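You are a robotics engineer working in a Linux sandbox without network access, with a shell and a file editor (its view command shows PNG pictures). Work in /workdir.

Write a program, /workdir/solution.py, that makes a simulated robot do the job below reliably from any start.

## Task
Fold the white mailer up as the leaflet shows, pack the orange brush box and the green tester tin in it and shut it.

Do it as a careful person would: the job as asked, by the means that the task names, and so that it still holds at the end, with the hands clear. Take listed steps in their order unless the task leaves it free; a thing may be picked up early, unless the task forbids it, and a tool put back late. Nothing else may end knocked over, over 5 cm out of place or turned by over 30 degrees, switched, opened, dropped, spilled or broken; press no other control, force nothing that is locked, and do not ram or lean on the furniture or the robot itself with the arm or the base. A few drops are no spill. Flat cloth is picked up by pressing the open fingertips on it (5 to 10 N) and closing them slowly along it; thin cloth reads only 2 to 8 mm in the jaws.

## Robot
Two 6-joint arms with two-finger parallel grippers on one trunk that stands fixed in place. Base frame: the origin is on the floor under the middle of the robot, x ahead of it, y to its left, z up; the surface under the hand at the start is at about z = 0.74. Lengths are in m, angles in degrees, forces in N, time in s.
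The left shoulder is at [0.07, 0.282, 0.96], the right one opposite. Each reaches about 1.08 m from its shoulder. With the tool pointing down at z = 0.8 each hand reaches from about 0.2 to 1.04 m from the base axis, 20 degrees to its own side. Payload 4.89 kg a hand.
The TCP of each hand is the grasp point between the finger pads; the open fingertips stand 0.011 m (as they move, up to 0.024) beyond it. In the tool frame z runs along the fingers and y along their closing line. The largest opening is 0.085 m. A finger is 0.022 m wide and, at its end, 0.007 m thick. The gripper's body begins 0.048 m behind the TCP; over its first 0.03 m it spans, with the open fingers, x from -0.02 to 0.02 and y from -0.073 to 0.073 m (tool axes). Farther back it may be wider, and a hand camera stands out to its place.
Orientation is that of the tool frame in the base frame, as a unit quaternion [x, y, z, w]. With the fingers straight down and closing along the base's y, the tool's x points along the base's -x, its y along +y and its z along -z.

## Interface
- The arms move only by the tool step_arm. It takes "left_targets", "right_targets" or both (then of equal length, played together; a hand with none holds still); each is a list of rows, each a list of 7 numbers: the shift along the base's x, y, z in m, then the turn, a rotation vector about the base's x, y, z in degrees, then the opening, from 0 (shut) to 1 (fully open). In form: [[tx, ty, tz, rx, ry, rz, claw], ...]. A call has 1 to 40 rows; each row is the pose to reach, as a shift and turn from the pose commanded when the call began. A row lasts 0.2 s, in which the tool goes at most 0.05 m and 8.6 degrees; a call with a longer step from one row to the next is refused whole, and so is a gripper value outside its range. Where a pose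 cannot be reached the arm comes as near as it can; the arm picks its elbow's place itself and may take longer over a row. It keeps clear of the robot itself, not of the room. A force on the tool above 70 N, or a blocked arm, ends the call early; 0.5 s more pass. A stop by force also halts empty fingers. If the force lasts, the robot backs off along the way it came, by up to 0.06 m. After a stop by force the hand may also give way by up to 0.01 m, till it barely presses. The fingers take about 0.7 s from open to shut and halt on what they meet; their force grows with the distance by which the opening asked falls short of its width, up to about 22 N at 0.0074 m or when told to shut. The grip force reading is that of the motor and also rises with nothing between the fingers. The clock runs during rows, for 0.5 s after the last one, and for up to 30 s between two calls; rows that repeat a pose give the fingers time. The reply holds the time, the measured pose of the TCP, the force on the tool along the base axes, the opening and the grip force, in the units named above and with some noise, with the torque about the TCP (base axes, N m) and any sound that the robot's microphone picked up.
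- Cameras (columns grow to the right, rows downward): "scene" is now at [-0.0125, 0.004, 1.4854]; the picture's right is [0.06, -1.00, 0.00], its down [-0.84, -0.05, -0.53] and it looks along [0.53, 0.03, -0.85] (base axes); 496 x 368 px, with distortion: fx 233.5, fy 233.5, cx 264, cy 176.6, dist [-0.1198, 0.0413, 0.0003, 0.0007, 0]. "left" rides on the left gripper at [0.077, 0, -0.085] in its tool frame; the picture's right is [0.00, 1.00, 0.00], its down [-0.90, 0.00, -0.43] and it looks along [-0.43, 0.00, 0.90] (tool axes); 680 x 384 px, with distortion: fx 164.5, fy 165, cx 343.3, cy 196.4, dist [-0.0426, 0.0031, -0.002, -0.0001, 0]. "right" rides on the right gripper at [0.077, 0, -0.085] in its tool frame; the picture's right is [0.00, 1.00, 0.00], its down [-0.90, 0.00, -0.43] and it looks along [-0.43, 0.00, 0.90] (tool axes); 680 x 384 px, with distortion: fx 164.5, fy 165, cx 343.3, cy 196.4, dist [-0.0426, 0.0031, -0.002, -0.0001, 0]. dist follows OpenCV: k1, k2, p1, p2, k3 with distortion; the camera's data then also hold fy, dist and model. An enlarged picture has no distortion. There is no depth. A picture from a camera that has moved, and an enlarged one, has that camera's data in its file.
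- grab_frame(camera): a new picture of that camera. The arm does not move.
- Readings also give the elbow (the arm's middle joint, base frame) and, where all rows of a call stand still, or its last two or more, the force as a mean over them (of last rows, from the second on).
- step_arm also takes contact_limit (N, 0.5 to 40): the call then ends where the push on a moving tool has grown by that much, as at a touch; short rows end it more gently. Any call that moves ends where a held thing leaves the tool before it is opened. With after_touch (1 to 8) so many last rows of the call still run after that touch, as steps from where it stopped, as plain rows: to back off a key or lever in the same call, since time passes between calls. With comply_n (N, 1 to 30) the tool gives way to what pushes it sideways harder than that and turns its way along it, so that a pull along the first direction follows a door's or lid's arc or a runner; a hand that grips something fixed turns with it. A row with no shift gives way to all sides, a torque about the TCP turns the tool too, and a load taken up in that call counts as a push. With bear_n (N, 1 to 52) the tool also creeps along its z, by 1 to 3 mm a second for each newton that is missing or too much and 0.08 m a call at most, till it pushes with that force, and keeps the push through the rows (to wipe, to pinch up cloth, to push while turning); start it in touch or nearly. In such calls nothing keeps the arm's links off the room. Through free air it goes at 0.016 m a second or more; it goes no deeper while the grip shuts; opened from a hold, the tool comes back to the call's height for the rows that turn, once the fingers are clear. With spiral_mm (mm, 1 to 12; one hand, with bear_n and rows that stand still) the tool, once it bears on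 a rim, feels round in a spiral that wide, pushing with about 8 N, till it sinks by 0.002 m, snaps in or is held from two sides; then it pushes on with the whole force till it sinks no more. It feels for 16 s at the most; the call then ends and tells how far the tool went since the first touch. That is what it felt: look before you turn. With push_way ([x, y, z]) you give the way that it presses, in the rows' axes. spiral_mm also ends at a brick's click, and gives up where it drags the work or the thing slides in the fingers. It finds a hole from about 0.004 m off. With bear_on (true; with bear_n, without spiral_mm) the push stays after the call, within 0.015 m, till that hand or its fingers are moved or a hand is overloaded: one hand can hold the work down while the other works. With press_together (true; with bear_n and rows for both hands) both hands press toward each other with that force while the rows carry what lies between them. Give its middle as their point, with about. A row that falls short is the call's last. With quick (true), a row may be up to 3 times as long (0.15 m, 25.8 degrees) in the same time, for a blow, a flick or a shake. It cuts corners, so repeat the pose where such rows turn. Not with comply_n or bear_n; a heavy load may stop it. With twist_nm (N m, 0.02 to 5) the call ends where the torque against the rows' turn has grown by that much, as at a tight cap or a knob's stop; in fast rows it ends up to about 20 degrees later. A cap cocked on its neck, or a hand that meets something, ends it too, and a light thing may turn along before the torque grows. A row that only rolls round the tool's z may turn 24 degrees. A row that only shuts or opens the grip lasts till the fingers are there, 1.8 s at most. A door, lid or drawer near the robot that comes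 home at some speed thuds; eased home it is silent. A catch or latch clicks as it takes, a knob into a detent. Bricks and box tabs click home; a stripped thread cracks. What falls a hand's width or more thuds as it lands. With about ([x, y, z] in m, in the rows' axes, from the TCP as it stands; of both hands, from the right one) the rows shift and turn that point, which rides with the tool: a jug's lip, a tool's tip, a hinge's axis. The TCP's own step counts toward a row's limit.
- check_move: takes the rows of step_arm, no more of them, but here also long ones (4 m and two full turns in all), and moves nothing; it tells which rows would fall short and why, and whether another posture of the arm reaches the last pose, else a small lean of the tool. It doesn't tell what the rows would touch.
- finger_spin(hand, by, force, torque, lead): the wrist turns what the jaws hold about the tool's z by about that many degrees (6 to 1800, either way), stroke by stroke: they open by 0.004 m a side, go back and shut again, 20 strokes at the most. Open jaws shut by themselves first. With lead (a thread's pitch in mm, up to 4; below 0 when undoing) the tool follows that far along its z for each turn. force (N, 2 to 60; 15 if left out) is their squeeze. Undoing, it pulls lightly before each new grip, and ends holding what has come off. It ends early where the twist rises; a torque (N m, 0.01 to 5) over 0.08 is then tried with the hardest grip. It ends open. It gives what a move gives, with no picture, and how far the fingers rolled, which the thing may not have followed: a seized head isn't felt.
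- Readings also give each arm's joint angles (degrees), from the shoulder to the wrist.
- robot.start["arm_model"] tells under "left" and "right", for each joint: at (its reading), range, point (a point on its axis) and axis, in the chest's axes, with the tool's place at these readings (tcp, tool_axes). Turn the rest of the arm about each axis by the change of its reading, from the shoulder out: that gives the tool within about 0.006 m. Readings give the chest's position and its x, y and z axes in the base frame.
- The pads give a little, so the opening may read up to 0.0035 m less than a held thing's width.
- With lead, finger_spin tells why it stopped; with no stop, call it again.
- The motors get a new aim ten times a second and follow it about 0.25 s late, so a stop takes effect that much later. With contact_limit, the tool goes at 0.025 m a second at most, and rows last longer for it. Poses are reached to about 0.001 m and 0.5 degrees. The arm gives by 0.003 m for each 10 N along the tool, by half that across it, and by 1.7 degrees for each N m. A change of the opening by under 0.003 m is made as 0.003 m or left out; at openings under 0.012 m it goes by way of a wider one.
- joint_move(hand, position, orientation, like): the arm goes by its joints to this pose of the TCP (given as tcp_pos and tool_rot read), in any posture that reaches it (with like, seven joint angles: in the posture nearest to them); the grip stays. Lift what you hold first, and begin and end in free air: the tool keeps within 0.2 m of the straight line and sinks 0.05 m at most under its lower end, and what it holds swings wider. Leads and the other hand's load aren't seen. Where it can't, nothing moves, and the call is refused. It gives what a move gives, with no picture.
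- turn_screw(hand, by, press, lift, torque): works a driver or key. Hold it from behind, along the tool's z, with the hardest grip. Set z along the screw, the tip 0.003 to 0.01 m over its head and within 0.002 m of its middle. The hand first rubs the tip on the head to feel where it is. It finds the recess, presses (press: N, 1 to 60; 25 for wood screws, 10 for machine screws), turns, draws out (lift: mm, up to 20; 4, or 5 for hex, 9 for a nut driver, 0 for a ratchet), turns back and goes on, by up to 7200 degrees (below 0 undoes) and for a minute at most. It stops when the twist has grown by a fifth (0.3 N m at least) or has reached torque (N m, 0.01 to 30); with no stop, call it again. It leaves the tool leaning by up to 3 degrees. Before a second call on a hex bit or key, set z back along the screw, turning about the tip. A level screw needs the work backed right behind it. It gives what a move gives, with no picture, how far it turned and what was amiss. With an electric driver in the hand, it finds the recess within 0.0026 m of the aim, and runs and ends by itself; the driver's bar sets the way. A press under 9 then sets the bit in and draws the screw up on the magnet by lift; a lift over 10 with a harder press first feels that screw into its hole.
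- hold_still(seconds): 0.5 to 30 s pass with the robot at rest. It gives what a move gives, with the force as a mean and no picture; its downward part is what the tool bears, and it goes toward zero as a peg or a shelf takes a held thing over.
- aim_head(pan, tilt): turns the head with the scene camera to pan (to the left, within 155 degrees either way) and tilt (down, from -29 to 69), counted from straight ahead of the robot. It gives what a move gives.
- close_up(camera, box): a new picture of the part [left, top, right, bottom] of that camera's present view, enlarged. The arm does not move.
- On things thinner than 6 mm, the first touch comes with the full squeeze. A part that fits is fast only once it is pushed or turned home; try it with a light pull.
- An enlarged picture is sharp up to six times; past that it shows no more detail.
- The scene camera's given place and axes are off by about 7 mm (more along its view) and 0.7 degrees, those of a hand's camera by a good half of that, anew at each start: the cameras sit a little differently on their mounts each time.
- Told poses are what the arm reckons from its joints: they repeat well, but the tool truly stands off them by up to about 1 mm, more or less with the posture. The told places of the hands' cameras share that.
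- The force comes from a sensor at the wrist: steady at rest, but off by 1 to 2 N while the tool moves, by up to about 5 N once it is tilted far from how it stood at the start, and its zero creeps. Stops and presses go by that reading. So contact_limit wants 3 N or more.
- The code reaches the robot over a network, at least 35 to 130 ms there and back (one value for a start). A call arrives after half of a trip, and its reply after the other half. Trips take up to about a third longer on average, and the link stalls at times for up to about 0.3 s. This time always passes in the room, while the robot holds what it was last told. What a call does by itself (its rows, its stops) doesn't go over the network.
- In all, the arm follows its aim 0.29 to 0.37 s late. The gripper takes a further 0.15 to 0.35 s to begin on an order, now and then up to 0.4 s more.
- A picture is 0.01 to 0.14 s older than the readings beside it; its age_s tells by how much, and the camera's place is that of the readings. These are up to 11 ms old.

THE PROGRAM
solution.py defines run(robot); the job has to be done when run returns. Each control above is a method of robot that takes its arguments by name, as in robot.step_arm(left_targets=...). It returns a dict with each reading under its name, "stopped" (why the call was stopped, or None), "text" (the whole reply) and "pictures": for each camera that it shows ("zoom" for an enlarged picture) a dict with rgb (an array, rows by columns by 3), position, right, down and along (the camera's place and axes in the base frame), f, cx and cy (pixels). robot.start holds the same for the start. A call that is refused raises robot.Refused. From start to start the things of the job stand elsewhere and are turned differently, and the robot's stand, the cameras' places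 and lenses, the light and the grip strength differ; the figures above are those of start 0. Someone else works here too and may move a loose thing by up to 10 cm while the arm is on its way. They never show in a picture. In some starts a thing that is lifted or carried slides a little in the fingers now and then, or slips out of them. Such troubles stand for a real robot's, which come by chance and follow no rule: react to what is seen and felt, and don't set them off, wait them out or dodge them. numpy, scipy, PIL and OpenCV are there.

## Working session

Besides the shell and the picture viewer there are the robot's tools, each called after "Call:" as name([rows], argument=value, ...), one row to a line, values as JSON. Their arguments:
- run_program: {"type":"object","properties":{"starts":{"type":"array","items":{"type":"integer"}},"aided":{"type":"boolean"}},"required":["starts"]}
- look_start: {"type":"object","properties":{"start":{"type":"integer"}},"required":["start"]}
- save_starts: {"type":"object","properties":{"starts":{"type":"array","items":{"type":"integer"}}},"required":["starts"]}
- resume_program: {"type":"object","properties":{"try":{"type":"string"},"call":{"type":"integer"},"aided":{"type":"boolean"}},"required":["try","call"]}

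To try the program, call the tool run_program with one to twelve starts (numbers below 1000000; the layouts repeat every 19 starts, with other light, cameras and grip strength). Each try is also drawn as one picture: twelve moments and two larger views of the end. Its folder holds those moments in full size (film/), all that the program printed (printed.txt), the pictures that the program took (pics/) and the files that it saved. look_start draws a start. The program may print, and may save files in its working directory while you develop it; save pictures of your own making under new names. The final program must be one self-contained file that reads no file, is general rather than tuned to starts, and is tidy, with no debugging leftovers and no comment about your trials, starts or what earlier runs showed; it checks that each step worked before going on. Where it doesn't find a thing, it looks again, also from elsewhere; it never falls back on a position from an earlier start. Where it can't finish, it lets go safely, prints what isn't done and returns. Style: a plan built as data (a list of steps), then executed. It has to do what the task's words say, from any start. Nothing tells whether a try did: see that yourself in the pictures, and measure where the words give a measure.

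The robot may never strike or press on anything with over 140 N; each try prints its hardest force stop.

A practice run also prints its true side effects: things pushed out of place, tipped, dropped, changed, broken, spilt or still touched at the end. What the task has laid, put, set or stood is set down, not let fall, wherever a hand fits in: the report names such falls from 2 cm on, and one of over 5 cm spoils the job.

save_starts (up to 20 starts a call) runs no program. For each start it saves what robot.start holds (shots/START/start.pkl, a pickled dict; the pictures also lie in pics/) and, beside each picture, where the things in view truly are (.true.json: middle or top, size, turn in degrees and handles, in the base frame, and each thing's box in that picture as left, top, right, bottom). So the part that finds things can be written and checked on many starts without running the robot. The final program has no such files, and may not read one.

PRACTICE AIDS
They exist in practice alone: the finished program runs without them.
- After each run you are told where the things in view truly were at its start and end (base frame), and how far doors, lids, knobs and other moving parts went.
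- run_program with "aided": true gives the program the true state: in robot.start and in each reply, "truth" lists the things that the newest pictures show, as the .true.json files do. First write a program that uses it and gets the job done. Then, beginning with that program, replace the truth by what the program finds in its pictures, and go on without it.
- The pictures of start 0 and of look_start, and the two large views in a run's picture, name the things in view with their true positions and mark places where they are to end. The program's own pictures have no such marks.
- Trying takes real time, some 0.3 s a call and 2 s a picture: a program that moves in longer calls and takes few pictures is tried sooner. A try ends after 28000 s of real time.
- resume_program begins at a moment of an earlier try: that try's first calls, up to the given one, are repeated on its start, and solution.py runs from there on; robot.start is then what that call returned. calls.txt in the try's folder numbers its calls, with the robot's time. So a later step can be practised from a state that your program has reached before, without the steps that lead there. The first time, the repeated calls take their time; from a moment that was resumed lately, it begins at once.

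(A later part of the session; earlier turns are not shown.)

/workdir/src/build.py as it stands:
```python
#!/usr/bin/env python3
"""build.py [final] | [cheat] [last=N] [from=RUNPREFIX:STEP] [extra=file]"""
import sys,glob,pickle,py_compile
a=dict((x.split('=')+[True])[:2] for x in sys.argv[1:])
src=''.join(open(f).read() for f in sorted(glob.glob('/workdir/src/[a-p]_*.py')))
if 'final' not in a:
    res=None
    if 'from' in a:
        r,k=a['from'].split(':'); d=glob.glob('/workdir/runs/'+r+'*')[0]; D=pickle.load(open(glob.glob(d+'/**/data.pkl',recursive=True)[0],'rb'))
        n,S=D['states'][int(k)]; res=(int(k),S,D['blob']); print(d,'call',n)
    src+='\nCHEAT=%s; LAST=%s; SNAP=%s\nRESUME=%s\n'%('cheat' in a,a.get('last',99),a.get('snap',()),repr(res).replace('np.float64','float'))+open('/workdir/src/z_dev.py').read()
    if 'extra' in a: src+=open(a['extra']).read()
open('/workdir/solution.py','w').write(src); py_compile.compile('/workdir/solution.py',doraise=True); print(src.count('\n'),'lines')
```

```bash
cd /workdir; ls; ls src; wc -l src/*.py solution.py; cat build.py; cat src/z_dev.py
```

```text
__pycache__
dev
pics
runs
shots
solution.py
src
start0
a_geo.py
avg.npy
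b_arms.py
build.py
c_card.py
cache_0.pkl
cache_1.pkl
cache_10.pkl
cache_11.pkl
cache_12.pkl
cache_13.pkl
cache_14.pkl
cache_15.pkl
cache_16.pkl
cache_17.pkl
cache_18.pkl
cache_2.pkl
cache_3.pkl
cache_4.pkl
cache_5.pkl
cache_6.pkl
cache_7.pkl
cache_8.pkl
cache_9.pkl
cal.pkl
d_view.py
e_things.py
f_table.py
g_poses.py
h_layout.py
i_eyes.py
j_job.py
k_run.py
ld.py
mk.sh
spots.pkl
t1.py
t10.py
t11.py
t12.py
t13.py
t14.py
t2.py
t3.py
t4.py
t5.py
t6.py
t7.py
t8.py
t9.py
t_common.py
x1.py
x_collect.py
z_dev.py
   129 src/a_geo.py
   125 src/b_arms.py
    13 src/build.py
    92 src/c_card.py
   276 src/d_view.py
   118 src/e_things.py
    89 src/f_table.py
   110 src/g_poses.py
   143 src/h_layout.py
    33 src/i_eyes.py
   503 src/j_job.py
    66 src/k_run.py
    10 src/ld.py
    13 src/t1.py
     5 src/t10.py
     6 src/t11.py
     3 src/t12.py
    25 src/t13.py
    16 src/t14.py
    10 src/t2.py
    17 src/t3.py
    14 src/t4.py
    13 src/t5.py
    13 src/t6.py
    31 src/t7.py
    12 src/t8.py
    15 src/t9.py
    41 src/t_common.py
    11 src/x1.py
    24 src/x_collect.py
   117 src/z_dev.py
  1804 solution.py
  3897 total


# ======== development wrapper
import pickle, sys, time, traceback
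np.set_printoptions(precision=1, suppress=True, linewidth=200)
LOG = []; _print = print; OUT = open('log.txt', 'w')
def print(*a, **k): _print(*a, file=OUT, flush=True)
NAMES = {'front wall': 'front', 'back wall': 'back', 'lid': 'lid', 'tuck flap': 'flap'}
for _h in HANDS:
    NAMES.update({f'{_h} outer wall': f'{_h} outer', f'{_h} wall top': f'{_h} top', f'{_h} inner wall': f'{_h} inner', f'{_h} lid wing': f'{_h} wing',
                  f'{_h} front ear': f'{_h} front ear', f'{_h} back ear': f'{_h} back ear'})
def short(n): return n.replace('left ', 'L').replace('right ', 'R').replace('front ear', 'fe').replace('back ear', 'be')
def true_angles(truth): return {NAMES[t['name'][13:]]: t['now'] for t in truth or [] if t['name'][13:] in NAMES and 'now' in t}
def true_frame(truth):
    T = {t['name']: t for t in truth or []}
    if 'white mailer' not in T: return None
    m = T['white mailer']; A = []; Bp = []; an = true_angles(truth); turns, shifts = fold(an); names = list(PANELS)
    for tn, n in NAMES.items():
        t = T.get('white mailer ' + tn); par = PANELS[n].parent; chain = []; p = par
        while p != 'floor': chain.append(p); p = PANELS[p].parent
        if not t or any(c not in an for c in chain) or 'wing' in n: continue
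        h = np.array([*PANELS[n].hinge, 0.])
        if 'ear' in n: h[1] = 81 * (1 if 'back' in n else -1)
        i = names.index(par); A.append((turns[i] @ h + shifts[i])[:2]); Bp.append(t['pivot'][:2])
    if len(A) < 3: return Frame(m['centre'][0] * 1000, m['centre'][1] * 1000, m['yaw'], 740)
    A = np.array(A + [[0, 0]]); Bp = np.array(Bp + [m['centre'][:2]]) * 1000; a = A - A.mean(0); b = Bp - Bp.mean(0)
    yaw = math.degrees(math.atan2((a[:, 0] * b[:, 1] - a[:, 1] * b[:, 0]).sum(), (a * b).sum()))
    return Frame(*(Bp.mean(0) - rot(Z, yaw)[:2, :2] @ A.mean(0)), yaw, 740)
class Spy:
    def __init__(s, r): s.r = r; s.start = r.start; s.Refused = r.Refused; s.truth = None; s.job = None; s.tag = ''; s.n = 0; s.t = 0; s.known = {}; s.number = -1; s.peak = (0, 0)
    def __getattr__(s, name):
        def call(**kw):
            r = getattr(s.r, name)(**kw); s.n += 1; s.t = r.get('time', s.t)
            for l in r.get('text', '').split('\n'):
                if any(w in l for w in ('heard', 'leant', 'out of reach')): print('  !%d' % s.n, l[:90])
            if r.get('stopped') and 'as much as' not in r['stopped']: print('  !%d STOP' % s.n, r['stopped'][:70], [f.name for f in traceback.extract_stack()[-5:-1]])
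            if name == 'step_arm' and s.job:
                for h in HANDS: s.peak = max(s.peak, (round(float(np.linalg.norm(r[h + '_force']))), s.n)) if 'bear_n' not in kw and h + '_targets' in kw else s.peak
            if name in ('grab_frame', 'close_up'):
                s.truth = r.get('truth'); j = s.job; s.known.update(true_angles(s.truth))
                pic = dict(next(iter(r['pictures'].values()))); pic['rgb'] = cv2.imencode('.png', pic['rgb'])[1]
                f = sys._getframe(1); who = []
                while f and len(who) < 4: who.append(f.f_code.co_name); f = f.f_back
                LOG.append(dict(n=s.n, tag=s.tag, who=who, camera=kw['camera'], pic=pic, truth=s.truth, known=dict(s.known), fix=j.eyes.fixes[kw['camera']], angles=dict(j.angles),
                                mailer=j.mailer and (*j.mailer.place, j.mailer.origin[2]), hands={h: vars(j.arms.measured(h)) for h in HANDS}))
            return r
        return call
_look = Job.look
def spy_look(self, *a, **k):
    moved = _look(self, *a, **k); spy = self.robot; F = true_frame(spy.truth)
    if F:
        e = self.mailer.place - F.place; an = true_angles(spy.truth)
        bad = ' '.join('%s %.0f/%.0f' % (short(n), self.angles.get(n, 0), x) for n, x in an.items() if abs(x - self.angles.get(n, 0)) > 7)
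        if np.abs(e * (1, 1, 2)).max() > 1.8 or bad or a or moved > 5: print('  look%d' % spy.n, e, 'moved %.0f' % moved, bad, '|', ' '.join('%s %.0f/%s' % (short(n), self.angles[n], an.get(n)) for n in a))
        if CHEAT:
            before = Frame(*LOG[-1]['mailer']); self.mailer = self.arms.frame = Frame(*F.place, self.mailer.origin[2])
            self.angles = {n: an.get(n, LOG[-1]['angles'][n]) for n in LOG[-1]['angles']}; moved = gap_between(before, self.mailer)
    return moved
Job.look = spy_look
_follow = Job.follow
def spy_follow(self, hand, *a, **k):
    r = _follow(self, hand, *a, **k)
    if self.robot.number in SNAP: self.eyes.zoom(self.mailer.to_base([[0, 50, 50]]), 190)
    return r
Job.follow = spy_follow
_find = find_thing
def find_thing(view, thing, around, reach):
    f = _find(view, thing, around, reach); t = [t for t in SPY[0].truth or [] if t['name'] == thing.name]
    e = f and t and np.array([*(f.origin - np.array(t[0]['centre']) * 1000 + [0, 0, thing.height / 2]), 0 if thing is TIN else wrap(f.yaw - t[0]['yaw'], 180)])
    if not f or (t and np.abs(e).max() > 3.5): print('  find%d' % SPY[0].n, thing.name[:5], sys._getframe(1).f_code.co_name, e if f else ('NONE', t and t[0]['centre']))
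    return f
_shut = Job.is_shut
def spy_shut(self, least):
    r = _shut(self, least); print('  shut', self.angles['lid'], self.angles['flap'], '/', self.robot.known.get('lid'), self.robot.known.get('flap')); return r
Job.is_shut = spy_shut
_packed = Job.is_packed
def spy_packed(self, thing):
    r = _packed(self, thing); print('  packed', r, self.mailer.from_base(self.things[thing].origin), 'yaw %.0f' % wrap(self.things[thing].yaw - self.mailer.yaw, 180)); return r
Job.is_packed = spy_packed
_release = Arms.release
def spy_release(self, hand, opening):
    if self.opening(hand) > 15: print('  set down', self.felt(hand).tip, np.array(self.reading[hand + '_force']))
    _release(self, hand, opening)
Arms.release = spy_release
SPY = []
def state(job): return dict(mailer=(*job.mailer.place, job.mailer.origin[2]), angles=job.angles, things={t.name: (*f.place, f.origin[2]) for t, f in job.things.items()},
                            packed=[t.name for t in job.packed], fixes={c: f.tolist() for c, f in job.eyes.fixes.items()},
                            spots=[(*f.place, f.origin[2]) for f in job.layout.spots.values()], least=job.layout.least)
def setup(robot):
    spy = Spy(robot); SPY.append(spy); job = spy.job = Job(spy); first = 0
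    if RESUME:
        first, S, blob = RESUME; by = {t.name: t for t in (TIN, BRUSH)}
        job.mailer = job.arms.frame = Frame(*S['mailer']); job.angles = S['angles']; job.things = {by[n]: Frame(*f) for n, f in S['things'].items()}
        job.packed = {by[n] for n in S['packed']}; job.eyes.fixes = {c: np.array(f) for c, f in S['fixes'].items()}
        import zlib, base64
        T = Table.__new__(Table); T.top = TopView(np.array([520, -40, S['mailer'][3]]), 560, 4)
        T.to_things, T.to_edge = (signed_distance(m, 4) * k for m, k in zip(np.frombuffer(zlib.decompress(base64.b64decode(blob[0])), bool).reshape(2, 281, 281), (1, -1)))
        L = job.layout = Layout.__new__(Layout); L.table = T; L.blank = job.mailer; L.shoulders = {h: np.array(p) for h, p in blob[1].items()}
        pts = T.top.points[::2, ::2].reshape(-1, 1, 3); L.origins = pts[(T.support(pts) > 20) & (T.clearance(pts) > 20)][:, None]
        L.spots = dict(zip(('box', 'flat'), (Frame(*f) for f in S['spots']))); L.least = S['least']; job.eyes.view('scene')
    return spy, job, first
def run(robot):
    spy, job, first = setup(robot); plan = make_plan(job); states = {}; t0 = time.time()
    try:
        for number, step in list(enumerate(plan))[first:LAST]:
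            spy.tag = step.name; spy.number = number; spy.peak = (0, 0); was = dict(spy.known); done = carry_out(job, step)
            if job.layout: states[number + 1] = (spy.n, state(job))
            if number == 0 and done: print('  blank', job.mailer.place, 'z %.1f' % job.mailer.origin[2], 'A', job.layout.spots['flat'].place, 'C', job.layout.spots['box'].place)
            print(number, '#%d' % spy.n, '%.0fs' % spy.t, step.name[:24], 'ok' if done else 'FAILED', 'F%d@%d' % spy.peak, ' '.join('%s %.0f' % (short(n), x) for n, x in spy.known.items() if abs(x - was.get(n, 0)) > 2.5))
            if not done: break
        if job.layout: job.eyes.view('scene'); print('END', ' '.join('%s %.0f' % (short(n), x) for n, x in spy.known.items()), 'real %.0f' % (time.time() - t0))
        _print('last step', number, done)
    except Exception: traceback.print_exc(file=OUT); _print('EXCEPTION')
    finally:
        import zlib, base64
        blob = job.layout and (base64.b64encode(zlib.compress(np.array([job.layout.table.to_things < 0, job.layout.table.to_edge > 0]).tobytes())).decode(), {h: p.tolist() for h, p in job.layout.shoulders.items()})
        pickle.dump(dict(log=LOG, states=states, blob=blob), open('data.pkl', 'wb'))cat: build.py: No such file or directory
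```

```bash
cd /workdir; cat src/a_geo.py src/b_arms.py src/c_card.py
```

```text
"""Folds the white mailer, packs the brush box and the tester tin in it, and shuts it.

Lengths are in mm, angles in degrees, forces in N. Work on the mailer is written in its own
frame: the origin is on the table under the middle of its floor, u points to its right as seen
from its front, v toward its lid and z up.
"""
import math
from collections import namedtuple
from functools import partial

import cv2
import numpy as np
from scipy import ndimage
from scipy.spatial.transform import Rotation

HANDS = ("left", "right")
SIDE = {"left": -1, "right": 1}
OTHER = {"left": "right", "right": "left"}
U, V, Z = np.eye(3)


class Trouble(Exception):
    """Something kept a step from going as planned."""


# ---------------------------------------------------------------- geometry

def unit(vector):
    vector = np.asarray(vector, float)
    return vector / np.linalg.norm(vector, axis=-1, keepdims=True)


def cos(angle):
    return np.cos(np.radians(angle))


def sin(angle):
    return np.sin(np.radians(angle))


def wrap(angle, period=360):
    return (angle + period / 2) % period - period / 2


def rot(axis, angle):
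    x, y, z = unit(axis)
    cross = np.array([[0, -z, y], [z, 0, -x], [-y, x, 0]])
    return np.eye(3) + sin(angle) * cross + (1 - cos(angle)) * cross @ cross


def turn_between(start, end):
    return Rotation.from_matrix(end @ start.T).as_rotvec(degrees=True)


def tool(lean_u=0, lean_v=0, camera=-90):
    """Axes of a downward tool with its camera at that azimuth, leant toward +u, then toward +v."""
    side = np.array([cos(camera), sin(camera), 0])
    return rot(U, -lean_v) @ rot(V, lean_u) @ np.column_stack([side, np.cross(-Z, side), -Z])


def tip_reach(opening):
    """How far the fingertips stand beyond the TCP."""
    return math.sqrt(57.5 ** 2 - (opening / 2 - 5.7) ** 2) - 33


class Pose:
    """The point midway between the fingertips, the tool's axes and the opening."""

    def __init__(self, tip, axes, opening=0):
        self.tip, self.axes, self.opening = np.array(tip, float), axes, float(opening)

    def by(self, u=0, v=0, z=0):
        return Pose(self.tip + (u, v, z), self.axes, self.opening)

    def at_height(self, z):
        return self.by(z=z - self.tip[2])

    def opened(self, opening):
        return Pose(self.tip, self.axes, opening)

    def back(self, distance):
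        return self.by(*-distance * self.axes[:, 2])

    def turned(self, axis, angle, about):
        turn = rot(axis, angle)
        return Pose(about + turn @ (self.tip - about), turn @ self.axes, self.opening)

    def of(self, hand):
        """This pose of the right hand as it is, or mirrored for the left hand."""
        flip = np.array([SIDE[hand], 1, 1])
        return Pose(self.tip * flip, flip[:, None] * self.axes * (1, SIDE[hand], 1), self.opening)

    def toward(self, other, share):
        turn = Rotation.from_rotvec(share * turn_between(self.axes, other.axes), degrees=True)
        return Pose(self.tip + share * (other.tip - self.tip), turn.as_matrix() @ self.axes,
                    self.opening + share * (other.opening - self.opening))

    @property
    def tcp(self):
        return self.tip - tip_reach(self.opening) * self.axes[:, 2]


class Frame:
    """A level frame on the table; yaw is the heading of its u axis in the base frame."""

    def __init__(self, x, y, yaw, z):
        self.origin, self.yaw, self.axes = np.array([x, y, z], float), float(yaw), rot(Z, yaw)

    @property
    def place(self):
        return np.array([*self.origin[:2], self.yaw])

    def to_base(self, points):
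        return self.origin + np.asarray(points, float) @ self.axes.T

    def from_base(self, points):
        return (np.asarray(points, float) - self.origin) @ self.axes

    def pose_to_base(self, pose):
        return Pose(self.to_base(pose.tip), self.axes @ pose.axes, pose.opening)

    def pose_from_base(self, pose):
        return Pose(self.from_base(pose.tip), self.axes.T @ pose.axes, pose.opening)



def gap_between(first, second):
    """How far apart two frames are, a degree counting as 2.5 mm."""
    return np.linalg.norm((second.place - first.place) * (1, 1, 2.5))

# ---------------------------------------------------------------- the arms

FULL_OPENING = 85
TRAVEL_HEIGHT = 235


class Arms:
    """Moves the hands along poses that are given in self.frame."""

    def __init__(self, robot, table):
        self.robot, self.reading = robot, robot.start
        self.frame = Frame(0, 0, -90, table)
        self.aims = {hand: self.measured(hand) for hand in HANDS}
        self.loads, self.clicks = {}, 0

    def take(self, reply):
        self.reading = reply
        self.clicks += sum(line.count("click") for line in reply["text"].splitlines() if "heard" in line)
        return reply

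    def opening(self, hand):
        return min(FULL_OPENING, 1000 * self.reading[hand + "_opening"])

    def measured(self, hand):
        axes = Rotation.from_quat(self.reading[hand + "_tool_rot"]).as_matrix()
        tcp, opening = 1000 * np.array(self.reading[hand + "_tcp_pos"]), self.opening(hand)
        return Pose(tcp + tip_reach(opening) * axes[:, 2], axes, opening)

    def at(self, hand):
        """The pose that the hand was last sent to."""
        return self.frame.pose_from_base(self.aims[hand])

    def felt(self, hand):
        """The pose that the hand has."""
        return self.frame.pose_from_base(self.measured(hand))

    def adopt(self, hand):
        """Count further moves from where the hand is, keeping the opening asked."""
        real, asked = self.measured(hand), self.aims[hand].opening
        self.aims[hand] = Pose(real.tcp + tip_reach(asked) * real.axes[:, 2], real.axes, asked)

    def rows(self, hand, path, step, turn):
        rows, last = [], self.aims[hand]
        for pose in map(self.frame.pose_to_base, path):
            length = max(np.linalg.norm(pose.tip - last.tip), np.linalg.norm(pose.tcp - last.tcp))
            angle = np.linalg.norm(turn_between(last.axes, pose.axes))
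            count = math.ceil(max(length / step, angle / turn, 0.5) - 1e-6)
            rows += [last.toward(pose, (i + 1) / count) for i in range(count)]
            last = pose
        return rows

    def targets(self, hand, rows):
        start = self.aims[hand]
        return [[*map(float, (row.tcp - start.tcp) / 1000), *map(float, turn_between(start.axes, row.axes)),
                 float(np.clip(row.opening / FULL_OPENING, 0, 1))] for row in rows]

    def move(self, hand, *path, step=30, turn=8, **options):
        """Go along the path. Tells whether a touch that was asked for ended the move."""
        rows = self.rows(hand, path, step, turn)
        for _ in range(len(rows) // 20 + 5):
            targets = self.targets(hand, rows[:40])
            while max(np.linalg.norm(target[3:6]) for target in targets) > 150:
                targets.pop()
            sent = rows[:len(targets)]
            stopped = self.take(self.robot.step_arm(**{hand + "_targets": targets}, **options))["stopped"]
            done = int(np.argmin([np.linalg.norm(row.tcp - self.measured(hand).tcp) for row in sent])) if stopped else len(sent)
            self.aims[hand] = sent[min(done, len(sent) - 1)]
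            if stopped or "bear_n" in options:
                self.adopt(hand)
            self.check_loads()
            if stopped and "as much as was asked" in stopped:
                return True
            if stopped and "held thing" not in stopped:
                raise Trouble(f"the {hand} hand was stopped: {stopped}")
            rows = rows[done:]
            if not rows:
                return False
        raise Trouble(f"the {hand} hand was stopped again and again")

    def check_loads(self):
        for hand, least in list(self.loads.items()):
            if self.opening(hand) < least:
                del self.loads[hand]
                raise Trouble(f"the {hand} hand has lost what it held")

    def travel(self, hand, *path, **options):
        """Go through free air and make sure that the hand has arrived."""
        for _ in range(3):
            self.move(hand, *path, **options)
            self.adopt(hand)
            if np.linalg.norm(self.at(hand).tip - path[-1].tip) < 2.5:
                return
            path = path[-1:]
        raise Trouble(f"the {hand} hand does not reach its place")

    def grasp(self, hand, opening, least, most):
        """Shut the fingers toward that opening on what must keep them between least and most apart."""
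        self.move(hand, *[self.at(hand).opened(opening)] * 5)
        self.loads[hand] = least
        if not least < self.opening(hand) < most:
            raise Trouble(f"the {hand} hand does not hold what it should")

    def release(self, hand, opening):
        self.loads.pop(hand, None)
        self.move(hand, *[self.at(hand).opened(opening)] * 4)

    def bear(self, hand, force, way, *path, **options):
        """Push that hard along way, where the hand is or while it follows the path."""
        way = [float(part) for part in self.frame.axes @ way]
        self.move(hand, *(path or [self.at(hand)] * 8), bear_n=force, push_way=way, **options)

    def wait(self, seconds):
        self.take(self.robot.hold_still(seconds=seconds))

    def come(self, hand, *path, **options):
        """From the hand's resting place, come down from above to the first pose and go on."""
        self.travel(hand, path[0].at_height(max(TRAVEL_HEIGHT, path[0].tip[2])), *path, **options)

    def rest(self, hand):
        """Go up, and to the side where the hand hides nothing from the head."""
        aside = Pose([400, -360 * SIDE[hand], self.frame.origin[2] + TRAVEL_HEIGHT], tool(camera=180), FULL_OPENING)
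        here = self.at(hand)
        self.travel(hand, here.at_height(max(TRAVEL_HEIGHT, here.tip[2])), self.frame.pose_from_base(aside), step=45)


# ---------------------------------------------------------------- the mailer's shape

CARD = 1.6
Panel = namedtuple("Panel", "parent hinge outward outline")


def symmetric(half):
    return half + [(-u, v) for u, v in reversed(half)]


def cut_blank():
    """The panels of the flat blank, each after the one that it hangs on."""
    panels = {
        "floor": Panel(None, None, None, symmetric([(85.8, -53.5), (85.8, 53.5)])),
        "front": Panel("floor", (0, -53.5), (0, -1), symmetric(
            [(83.4, -53.5), (83.4, -106.7), (11, -106.7), (9, -100.4), (3.8, -96.4)])),
        "back": Panel("floor", (0, 53.5), (0, 1), symmetric([(83.4, 53.5), (83.4, 107.5)])),
        "lid": Panel("back", (0, 107.5), (0, 1), symmetric([(77.4, 107.5), (77.4, 212)])),
        "flap": Panel("lid", (0, 212), (0, 1), symmetric(
            [(72.8, 212), (72.8, 237.5), (71, 245), (67, 252), (60, 257), (51.5, 259)])),
    }
    ear = [(83.4, 55.3), (127.5, 55.3), (131.4, 59), (131.4, 89.2), (107.2, 103.4), (83.4, 105)]
    parts = (
        ("front ear", "front", 83.4, [(u, -v) for u, v in ear]),
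        ("back ear", "back", 83.4, ear),
        ("outer", "floor", 85.8, [(85.8, -54), (139.8, -54), (139.8, 54), (85.8, 54)]),
        ("top", "{} outer", 139.8, [(139.8, -51), (144.6, -51), (144.6, 51), (139.8, 51)]),
        ("inner", "{} top", 144.6, [(144.6, -51), (195.5, -48), (195.5, 48), (144.6, 51)]),
        ("wing", "lid", 77.4, [(77.4, 109.2), (84, 110.1), (92.2, 114), (99, 119.5), (106.7, 128),
                               (115.5, 140.8), (122.2, 152.6), (122.2, 190), (77.4, 206)]),
    )
    for hand, side in SIDE.items():
        for name, parent, hinge, outline in parts:
            panels[f"{hand} {name}"] = Panel(parent.format(hand), (side * hinge, 0), (side, 0),
                                             [(side * u, v) for u, v in outline])
    return panels


PANELS = cut_blank()
PANEL_MAP_CORNER = np.array([-210, -120])


def draw_panels():
    """The number of the panel at each point of the flat blank, at two cells a mm; -1 beside it."""
    cells = np.full((780, 840), -1, np.int32)
    for number, panel in enumerate(PANELS.values()):
        cv2.fillPoly(cells, [np.round(32 * (panel.outline - PANEL_MAP_CORNER)).astype(np.int32)], number, shift=4)
    return cells


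PANEL_MAP = draw_panels()


def panel_at(points):
    cells = np.round(2 * (points[..., :2] - PANEL_MAP_CORNER)).astype(int)
    return PANEL_MAP[np.clip(cells[..., 1], 0, 779), np.clip(cells[..., 0], 0, 839)]


def sample_outline(outline, spacing):
    """Points along a polygon, clear of its corners, and the outward direction at each."""
    corners = np.array(outline, float)
    sense = np.sign(cv2.contourArea(corners.astype(np.float32), oriented=True))
    points, outward = [], []
    for start, end in zip(corners, np.roll(corners, -1, 0)):
        count = round(np.linalg.norm(end - start) / spacing)
        along = unit(end - start)
        points += [[*(start + (end - start) * (i + 0.5) / count), 0] for i in range(count)]
        outward += [[sense * along[1], -sense * along[0], 0]] * count
    return np.array(points), np.array(outward)


def sample_rims():
    rims = [sample_outline(panel.outline, 6) for panel in PANELS.values()]
    points, outward = (np.vstack(part) for part in zip(*rims))
    owner = np.repeat(np.arange(len(rims)), [len(rim[0]) for rim in rims])
    return points, outward, owner, panel_at(points + outward) < 0


RIM_POINTS, RIM_OUTWARD, RIM_PANEL, RIM_CUT = sample_rims()


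def fold(angles):
    """The turn and the shift that take each panel's middle plane to its folded place."""
    placed = {"floor": (np.eye(3), CARD / 2 * Z)}
    for name, panel in list(PANELS.items())[1:]:
        turn, shift = placed[panel.parent]
        bend = rot([panel.outward[1], -panel.outward[0], 0], angles.get(name, 0))
        hinge = np.array([*panel.hinge, 0])
        placed[name] = (turn @ bend, turn @ (hinge - bend @ hinge) + shift)
    return tuple(np.array(part) for part in zip(*placed.values()))
```

```bash
cd /workdir/src; cat build.py; cat d_view.py e_things.py
```

```text
#!/usr/bin/env python3
"""build.py [final] | [cheat] [last=N] [from=RUNPREFIX:STEP] [extra=file]"""
import sys,glob,pickle,py_compile
a=dict((x.split('=')+[True])[:2] for x in sys.argv[1:])
src=''.join(open(f).read() for f in sorted(glob.glob('/workdir/src/[a-p]_*.py')))
if 'final' not in a:
    res=None
    if 'from' in a:
        r,k=a['from'].split(':'); d=glob.glob('/workdir/runs/'+r+'*')[0]; D=pickle.load(open(glob.glob(d+'/**/data.pkl',recursive=True)[0],'rb'))
        n,S=D['states'][int(k)]; res=(int(k),S,D['blob']); print(d,'call',n)
    src+='\nCHEAT=%s; LAST=%s; SNAP=%s\nRESUME=%s\n'%('cheat' in a,a.get('last',99),a.get('snap',()),repr(res).replace('np.float64','float'))+open('/workdir/src/z_dev.py').read()
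    if 'extra' in a: src+=open(a['extra']).read()
open('/workdir/solution.py','w').write(src); py_compile.compile('/workdir/solution.py',doraise=True); print(src.count('\n'),'lines')

# ---------------------------------------------------------------- pictures

class View:
    """A picture with its camera; fix is a shift and a turn of the camera along its own axes."""

    def __init__(self, picture, fix=np.zeros(6)):
        self.picture = picture
        self.rgb = np.asarray(picture["rgb"], np.float32)
        self.focus = np.array([picture["f"], picture.get("fy", picture["f"])])
        self.middle = np.array([picture["cx"], picture["cy"]]) - 0.5
        self.correct(fix)

    def correct(self, fix):
        axes = np.column_stack([self.picture[name] for name in ("right", "down", "along")])
        self.eye = 1000 * np.array(self.picture["position"]) + axes @ fix[:3]
        self.axes = axes @ Rotation.from_rotvec(fix[3:], degrees=True).as_matrix()

    def project(self, points):
        """Pixels of points in the base frame; those out of the lens's field land far outside."""
        seen = (points - self.eye) @ self.axes
        flat = seen[..., :2] / np.maximum(seen[..., 2:], 1e-3)
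        r2 = (flat ** 2).sum(-1, keepdims=True)
        if self.picture.get("dist") is not None:
            k1, k2, p1, p2, k3 = self.picture["dist"]
            flat = (flat * (1 + k1 * r2 + k2 * r2 ** 2 + k3 * r2 ** 3 + 2 * flat @ [[p2], [p1]]) + r2 * [p2, p1])
        return np.where(r2 < 6, self.middle + self.focus * flat, -1e4)

    def shows(self, pixels, margin=2):
        return ((pixels >= margin) & (pixels <= np.array(self.rgb.shape[1::-1]) - 1 - margin)).all(-1)

    def scale(self, points):
        """Pixels a mm at these points."""
        return self.focus[0] / np.linalg.norm(points - self.eye, axis=-1)


def sample(image, pixels):
    pixels = pixels.astype(np.float32)
    flat = pixels.reshape(len(pixels), -1, 2)
    values = cv2.remap(image, flat[..., 0], flat[..., 1], cv2.INTER_LINEAR, borderMode=cv2.BORDER_REPLICATE)
    return values.reshape(pixels.shape[:-1] + image.shape[2:])


def whiteness(view, around):
    """About 1 on white card and 0 on the wood around that point, in light or in shadow."""
    steps = np.linspace(-240, 240, 49)
    pixels = view.project(around + np.array([[x, y, 0] for x in steps for y in steps]))
    red, _, blue = sample(view.rgb, pixels[view.shows(pixels)]).T
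    wood = np.percentile(blue / (red + 1), 25)
    white = view.rgb[..., 2] - 0.85 * wood * view.rgb[..., 0]
    low, high = np.percentile(blue - 0.85 * wood * red, [25, 96])
    return ((white - low) / max(high - low, 10)).astype(np.float32)


Edges = namedtuple("Edges", "points along outward")


def edge_normals(view, edges):
    pixels = view.project(edges.points)
    along = unit(view.project(edges.points + edges.along) - pixels + 1e-9)
    normals = along[:, ::-1] * (1, -1)
    sense = np.sign(((view.project(edges.points + edges.outward) - pixels) * normals).sum(-1))
    return pixels, along, normals * sense[:, None]


def trace_edges(view, image, edges, span):
    """Seeks, within span mm across each edge, where the image drops outward.

    Gives the pixels found, the edges' normals in the picture and the heights of the drops.
    """
    pixels, along, normals = edge_normals(view, edges)
    spans = np.maximum(span * view.scale(edges.points), 1.5)
    reach = math.ceil(spans.max()) + 3
    across = np.arange(-reach, reach + 0.25, 0.5)
    lines = pixels[:, None] + across[:, None] * normals[:, None]
    profile = np.mean([sample(image, lines + shift * along[:, None]) for shift in (-1.5, 0, 1.5)], 0)
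    drop = -8 * ndimage.gaussian_filter1d(profile, 1.2, order=1)
    peaks = (drop >= np.roll(drop, 1, 1)) & (drop > np.roll(drop, -1, 1)) & (np.abs(across) <= spans[:, None])
    merit = np.where(peaks, np.sqrt(np.maximum(drop, 0)) * (1 - 0.5 * (across / spans[:, None]) ** 2), 0)
    best = np.clip(merit.argmax(1), 1, len(across) - 2)
    before, height, after = (drop[np.arange(len(best)), best + i] for i in (-1, 0, 1))
    offset = across[best] + 0.25 * np.clip((after - before) / np.maximum(2 * height - before - after, 1e-6), -1, 1)
    found = (merit.max(1) > 0) & view.shows(pixels, 4)
    return pixels + offset[:, None] * normals, normals, np.where(found, height, 0)


def settle(values, prior, spread, misfit):
    """A few robust Gauss-Newton steps; misfit gives residuals in units of their expected size."""
    values = np.array(values, float)
    for _ in range(3):
        residual = misfit(values)
        slopes = np.column_stack([(misfit(values + 0.02 * step) - residual) / 0.02 for step in np.eye(len(values))])
        weighted = slopes.T / (1 + residual ** 2 / 4)
        values -= np.linalg.solve(weighted @ slopes + np.diag(spread ** -2.0),
                                  weighted @ residual + (values - prior) / spread ** 2)
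    return values


def mailer_edges(frame, angles, eye, chosen=None):
    """The rims of the faces turned to the eye, and which of them have wood or a cut face beyond."""
    turns, shifts = fold(angles)
    eye = frame.from_base(eye)
    turn, normal = turns[RIM_PANEL], turns[RIM_PANEL, :, 2]
    points = np.einsum("nij,nj->ni", turn, RIM_POINTS) + shifts[RIM_PANEL]
    outward = np.einsum("nij,nj->ni", turn, RIM_OUTWARD)
    sight = unit(eye - points)
    facing = (normal * sight).sum(-1)
    points = points + CARD / 2 * np.sign(facing)[:, None] * normal
    along = np.cross(normal, outward)
    beyond = np.cross(along, sight) * np.sign(facing)[:, None]
    if chosen is None:
        def covered(probes, from_distance):
            start = np.einsum("pij,npi->npj", turns, probes[:, None] - shifts)
            way = np.einsum("pij,ni->npj", turns, sight)
            distance = -start[..., 2] / np.where(np.abs(way[..., 2]) < 1e-6, 1e-6, way[..., 2])
            hit = panel_at(start + distance[..., None] * way) == np.arange(len(turns))
            return (hit & (distance > from_distance)).any(1)

        cut_face_shows = RIM_CUT & ((outward * sight).sum(-1) > 0.35)
        chosen = ((np.abs(facing) > 0.06) & ~covered(points - 1.5 * beyond, 1.5) & ~covered(points + beyond, 4)
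                  & (cut_face_shows | ~(covered(points + 1.5 * beyond, -1e3) | covered(points + 4 * beyond, -1e3))))
    return Edges(frame.to_base(points[chosen]), along[chosen] @ frame.axes.T, beyond[chosen] @ frame.axes.T), chosen


class TopView:
    """A grid of square cells on a level plane; rows run along the base's x, columns along its y."""

    def __init__(self, middle, half, cell):
        self.cell = cell
        steps = np.arange(-half, half + cell / 2, cell)
        self.points = np.stack([*np.meshgrid(middle[0] + steps, middle[1] + steps, indexing="ij"),
                                np.full((len(steps),) * 2, middle[2])], -1)
        self.corner = self.points[0, 0]

    def draw(self, view, image):
        """The image laid on the plane, and where the view shows the plane."""
        blur = 0.4 * self.cell * view.scale(self.points.mean((0, 1)))
        pixels = view.project(self.points)
        return sample(cv2.GaussianBlur(image, (0, 0), blur), pixels), view.shows(pixels)

    def cells(self, points):
        return (points[..., :2] - self.corner[:2]) / self.cell

    def read(self, image, points):
        cells = np.clip(np.round(self.cells(points)).astype(int), 0, len(image) - 1)
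        return image[cells[..., 0], cells[..., 1]]


def search_mailer(view, white, frame, angles, reach, turn):
    """The few frames within reach and turn of this one where the mailer's outline matches best."""
    cell, half = 4, 68
    top = TopView(frame.origin, cell * (half + reach // cell), cell)
    image, shown = top.draw(view, white)
    contrast = (np.clip((image - cv2.GaussianBlur(image, (0, 0), 3)) / 0.12, -1, 1) * shown).astype(np.float32)
    scores, frames = [], []
    for yaw in frame.yaw + np.arange(-turn, turn + 1, 3):
        edges, _ = mailer_edges(Frame(*frame.origin[:2], yaw, frame.origin[2]), angles, view.eye)
        pattern = np.zeros((2 * half + 1,) * 2, np.float32)
        for sign in (-1, 1):
            rays = edges.points - sign * 6 * edges.outward - view.eye
            flat = view.eye + rays * (frame.origin[2] - view.eye[2]) / rays[:, 2:] - frame.origin
            cells = np.clip(np.round(flat[:, :2] / cell).astype(int) + half, 0, 2 * half)
            np.add.at(pattern, (cells[:, 0], cells[:, 1]), sign / len(cells))
        match = cv2.matchTemplate(contrast, pattern, cv2.TM_CCORR)
        row, column = np.unravel_index(match.argmax(), match.shape)
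        scores.append(match.max())
        frames.append(Frame(*top.points[row + half, column + half, :2], wrap(yaw + 90) - 90, frame.origin[2]))
    peaks = np.flatnonzero(scores == ndimage.maximum_filter1d(scores, 5))
    return [frames[i] for i in sorted(peaks, key=lambda i: -scores[i])[:3]]


EDGE_DROP = 0.12


def fit_mailer(view, white, frame, angles, loose, spans=(9, 5, 3, 2)):
    """Refines the frame, and the angles named in loose (with their spreads), on the edges."""
    def unpack(values):
        return Frame(*values[:3], frame.origin[2]), {**angles, **dict(zip(loose, values[3:]))}

    prior = np.array([*frame.place, *[angles.get(name, 0) for name in loose], 0])
    values, spread = prior, np.array([20, 20, 10, *loose.values(), 0.1])
    for span in spans:
        edges, chosen = mailer_edges(*unpack(values), view.eye)
        found, normals, drop = trace_edges(view, white, edges, span)
        weight = np.clip(drop / EDGE_DROP - 1, 0, 1) / (0.15 * span * view.scale(edges.points))

        def misfit(trial):
            points = mailer_edges(*unpack(trial), view.eye, chosen)[0].points
            return weight * (((view.project(points) - found) * normals).sum(-1) + trial[-1])

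        values = settle(values, prior, spread, misfit)
    return unpack(values)


def edge_support(view, white, frame, angles, span=2):
    """For each rim point: 1 where its edge is seen, -1 where it is missing, 0 where none is due."""
    edges, chosen = mailer_edges(frame, angles, view.eye)
    drop = trace_edges(view, white, edges, span)[2]
    support = np.zeros(len(chosen))
    support[chosen] = np.clip(drop / EDGE_DROP - 2, -1, 1) * view.shows(view.project(edges.points), 4)
    return support


def find_mailer(view, white, frame, angles, reach, turn):
    fits = [fit_mailer(view, white, start, angles, {})[0]
            for start in search_mailer(view, white, frame, angles, reach, turn)]
    return max(fits, key=lambda fit: edge_support(view, white, fit, angles).sum())


def fold_choices(name):
    """The ways in which a step can leave this panel and those that move with it."""
    if name.endswith("outer"):
        return [{name: outer, name.replace("outer", "top"): roll, name.replace("outer", "inner"): roll}
                for outer in range(0, 91, 5) for roll in (0, 30, 55, 75, 90)]
    if name == "lid":
        return [{name: lid, "flap": flap} for lid in range(-3, 91, 3) for flap in (62, min(105, 90 + 0.7 * (90 - lid)))]
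    return [{name: angle} for angle in np.arange(-10, 76 if name == "flap" else 106, 2.5)]


def seek_fold(view, white, frame, angles, name):
    return max(({**angles, **choice} for choice in fold_choices(name)),
               key=lambda trial: edge_support(view, white, frame, trial, 3).sum())


def read_mailer(view, frame, angles, doubtful, reach, turn):
    """The mailer's frame and angles, seeking the doubtful ones anew, and the share of its edges that is seen."""
    white, results = whiteness(view, frame.origin), []
    for place in (find_mailer(view, white, frame, angles, reach, turn), frame)[:1 + bool(doubtful)]:
        folds = angles
        for _ in range(1 + bool(doubtful)):
            for name in doubtful:
                folds = seek_fold(view, white, place, folds, name)
            if doubtful:
                place = find_mailer(view, white, place, folds, 40, 9)
            loose = {name: 4 for name in folds if not name.endswith(("top", "inner"))}
            place, folds = fit_mailer(view, white, place, folds, loose)
        support = edge_support(view, white, place, folds)
        results.append((support.sum(), place, folds, (support > 0).sum() / max((support != 0).sum(), 1)))
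    return max(results, key=lambda result: result[0])[1:]


def calibrate(views, frame):
    """Finds how each camera sits on its mount from pictures (camera, view) of the flat blank."""
    cameras = sorted({camera for camera, _ in views})
    whites = [whiteness(view, frame.to_base([0, 60, 0])) for _, view in views]
    prior = np.array([*frame.origin, frame.yaw] + [0] * 7 * len(cameras), float)
    spread = np.concatenate([[30, 30, 0.1, 5]] + [[8, 8, 12, 0.8, 0.8, 0.8, 0.3] if camera == "scene" else
                                                [4, 4, 6, 0.4, 0.4, 0.4, 0.3] for camera in cameras])

    def unpack(values):
        fixes = dict(zip(cameras, values[4:].reshape(-1, 7)))
        for camera, view in views:
            view.correct(fixes[camera][:6])
        return Frame(values[0], values[1], values[3], values[2]), fixes

    marks = []
    for (_, view), white in zip(views, whites):
        edges, chosen = mailer_edges(find_mailer(view, white, frame, {}, 28, 3), {}, view.eye)
        marks.append((chosen, *trace_edges(view, white, edges, 3)))

    def misfit(values):
        trial, fixes = unpack(values)
        residuals = []
        for (camera, view), (chosen, found, normals, drop) in zip(views, marks):
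            pixels = view.project(trial.to_base(RIM_POINTS[chosen] + CARD * Z))
            gaps = ((pixels - found) * normals).sum(-1) + fixes[camera][6]
            residuals.append(gaps * (drop > 2 * EDGE_DROP) / tolerance)
        return np.concatenate(residuals)

    values = prior
    for tolerance in (10, 2, 0.4, 0.3):
        values = settle(values, prior, spread, misfit)
    residuals = misfit(values)
    frame, fixes = unpack(values)
    return frame, {camera: fix[:6] for camera, fix in fixes.items()}, np.mean(np.abs(residuals[residuals != 0]) < 3)


# ---------------------------------------------------------------- the two things to pack

def wood_colour(view, around):
    steps = np.linspace(-150, 150, 31)
    pixels = view.project(around + np.array([[x, y, 0] for x in steps for y in steps]))
    colours = sample(view.rgb, pixels[view.shows(pixels)]) + 1
    warm = colours[colours[:, 2] < 0.78 * colours[:, 0]]
    return np.median(warm, 0) if len(warm) > 20 else np.array([1, 0.78, 0.55]) * np.median(colours[:, 0])


def disc(radius, cell, half):
    steps = cell * np.arange(-half, half + 1)
    return np.clip((radius - np.hypot(steps[:, None], steps)) / cell + 0.5, 0, 1)


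def spread_over(image, mask):
    return cv2.filter2D(image.astype(np.float32), -1, (mask / mask.sum()).astype(np.float32))


class Tin:
    """A low green cylinder with a white label on top."""

    name, length, width, height, label = "green tester tin", 54, 54, 17, 24.3
    outline = 27 * np.array([[cos(a), sin(a), 0] for a in range(0, 360, 30)])

    def tint(self, view, around):
        return view.rgb[..., 2] / (1.6 * wood_colour(view, around)[2])

    def match(self, view, top):
        """How well each cell fits as the middle of its top, and its yaw there."""
        around = top.points.mean((0, 1))
        wood, colours = wood_colour(view, around), top.draw(view, view.rgb)[0] + 4
        green = (np.clip((colours[..., 1] / colours[..., 0] * wood[0] / wood[1] - 1.15) / 0.15, 0, 1)
                 * np.clip((colours[..., 1] / colours[..., 2] - 1.1) / 0.15, 0, 1))
        white, shown = top.draw(view, self.tint(view, around))
        within = partial(disc, cell=top.cell, half=17)
        contrast = spread_over(white, within(22)) - 0.75 * spread_over(white, within(28) - within(24.5))
        return 2 * contrast * np.clip(spread_over(green, within(33)) / 0.1, 0, 1) * shown, np.full(white.shape, -90.0)

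    def edges(self, frame, eye):
        outward = np.array([[cos(a), sin(a), 0] for a in range(0, 360, 8)])
        return Edges(frame.origin + self.label * outward + self.height * Z, np.cross(Z, outward), outward)


class BrushBox:
    """A long orange carton with white print."""

    name, length, width, height = "orange brush box", 115, 34, 16
    corners = [(-57.5, -17), (57.5, -17), (57.5, 17), (-57.5, 17)]
    outline = np.array([[u, v, 0] for u in np.linspace(-57.5, 57.5, 7) for v in (-17, 17)])
    rim, outward = sample_outline(corners, 5)

    def tint(self, view, around):
        """How orange the picture is, with the print filled in."""
        red, green, _ = wood_colour(view, around)
        orange = (3.5 * (view.rgb[..., 0] / red - view.rgb[..., 1] / green)).astype(np.float32)
        size = 2 * math.ceil(9 * view.scale(around)) + 1
        return cv2.morphologyEx(np.clip(1.8 * cv2.GaussianBlur(orange, (0, 0), 0.7), 0, 1), cv2.MORPH_CLOSE,
                                cv2.getStructuringElement(cv2.MORPH_ELLIPSE, (size, size)))

    def match(self, view, top):
        """How well each cell fits as the middle of its top, and its yaw there."""
        orange, shown = top.draw(view, self.tint(view, top.points.mean((0, 1))))
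        orange = orange * shown
        x, y = np.meshgrid(*[top.cell * np.arange(-40, 41)] * 2, indexing="ij")
        yaws, scores = np.arange(-180, 0, 6.0), []
        for yaw in yaws:
            along, across = np.abs(x * cos(yaw) + y * sin(yaw)), np.abs(y * cos(yaw) - x * sin(yaw))
            ends = (along > 61) & (along < 76) & (across < 17)
            sides = (along < 55) & (across > 19) & (across < 32)
            scores.append(spread_over(orange, (along < 56) & (across < 16))
                          - 0.7 * spread_over(orange, ends) - 0.7 * spread_over(orange, sides))
        return np.max(scores, 0), yaws[np.argmax(scores, 0)]

    def edges(self, frame, eye):
        """Its silhouette: the foot of the sides that face the eye, the top rim of the others."""
        points, outward = frame.to_base(self.rim), self.outward @ frame.axes.T
        points[:, 2] += self.height * (((eye - points) * outward).sum(-1) < 0)
        return Edges(points, np.cross(Z, outward), outward)


TIN, BRUSH = Tin(), BrushBox()


def fit_thing(view, tint, thing, frame):
    """Refines the thing's frame on its edges; also gives the share of them that is seen."""
    def unpack(values):
        return Frame(*values[:3], frame.origin[2])

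    values = prior = np.array([*frame.place, 0])
    for span in (10, 8, 4, 2.5):
        edges = thing.edges(unpack(values), view.eye)
        found, normals, drop = trace_edges(view, tint, edges, span)
        weight = np.clip(drop / EDGE_DROP - 1, 0, 1) / (0.15 * span * view.scale(edges.points))

        def misfit(trial):
            points = thing.edges(unpack(trial), view.eye).points
            return weight * (((view.project(points) - found) * normals).sum(-1) + trial[-1])

        values = settle(values, prior, np.array([10, 10, 10, 0.5]), misfit)
    return unpack(values), np.mean(drop > 1.5 * EDGE_DROP)


def find_thing(view, thing, around, reach):
    """The thing's frame, if the view shows it within reach of that point on the table; else None."""
    top = TopView(around + thing.height * Z, reach + 80, 2)
    scores, yaws = thing.match(view, top)
    scores = scores * (np.linalg.norm((top.points - around)[..., :2], axis=-1) < reach)
    peaks = np.argwhere((scores == ndimage.maximum_filter(scores, 21)) & (scores > 0.15))
    best, best_merit = None, 0
    for row, column in sorted(peaks, key=lambda peak: -scores[tuple(peak)])[:3]:
        start = Frame(*top.points[row, column, :2], yaws[row, column], around[2])
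        frame, seen = fit_thing(view, thing.tint(view, start.origin), thing, start)
        if seen > 0.55 and seen * scores[row, column] > best_merit:
            best, best_merit = frame, seen * scores[row, column]
    return best
```

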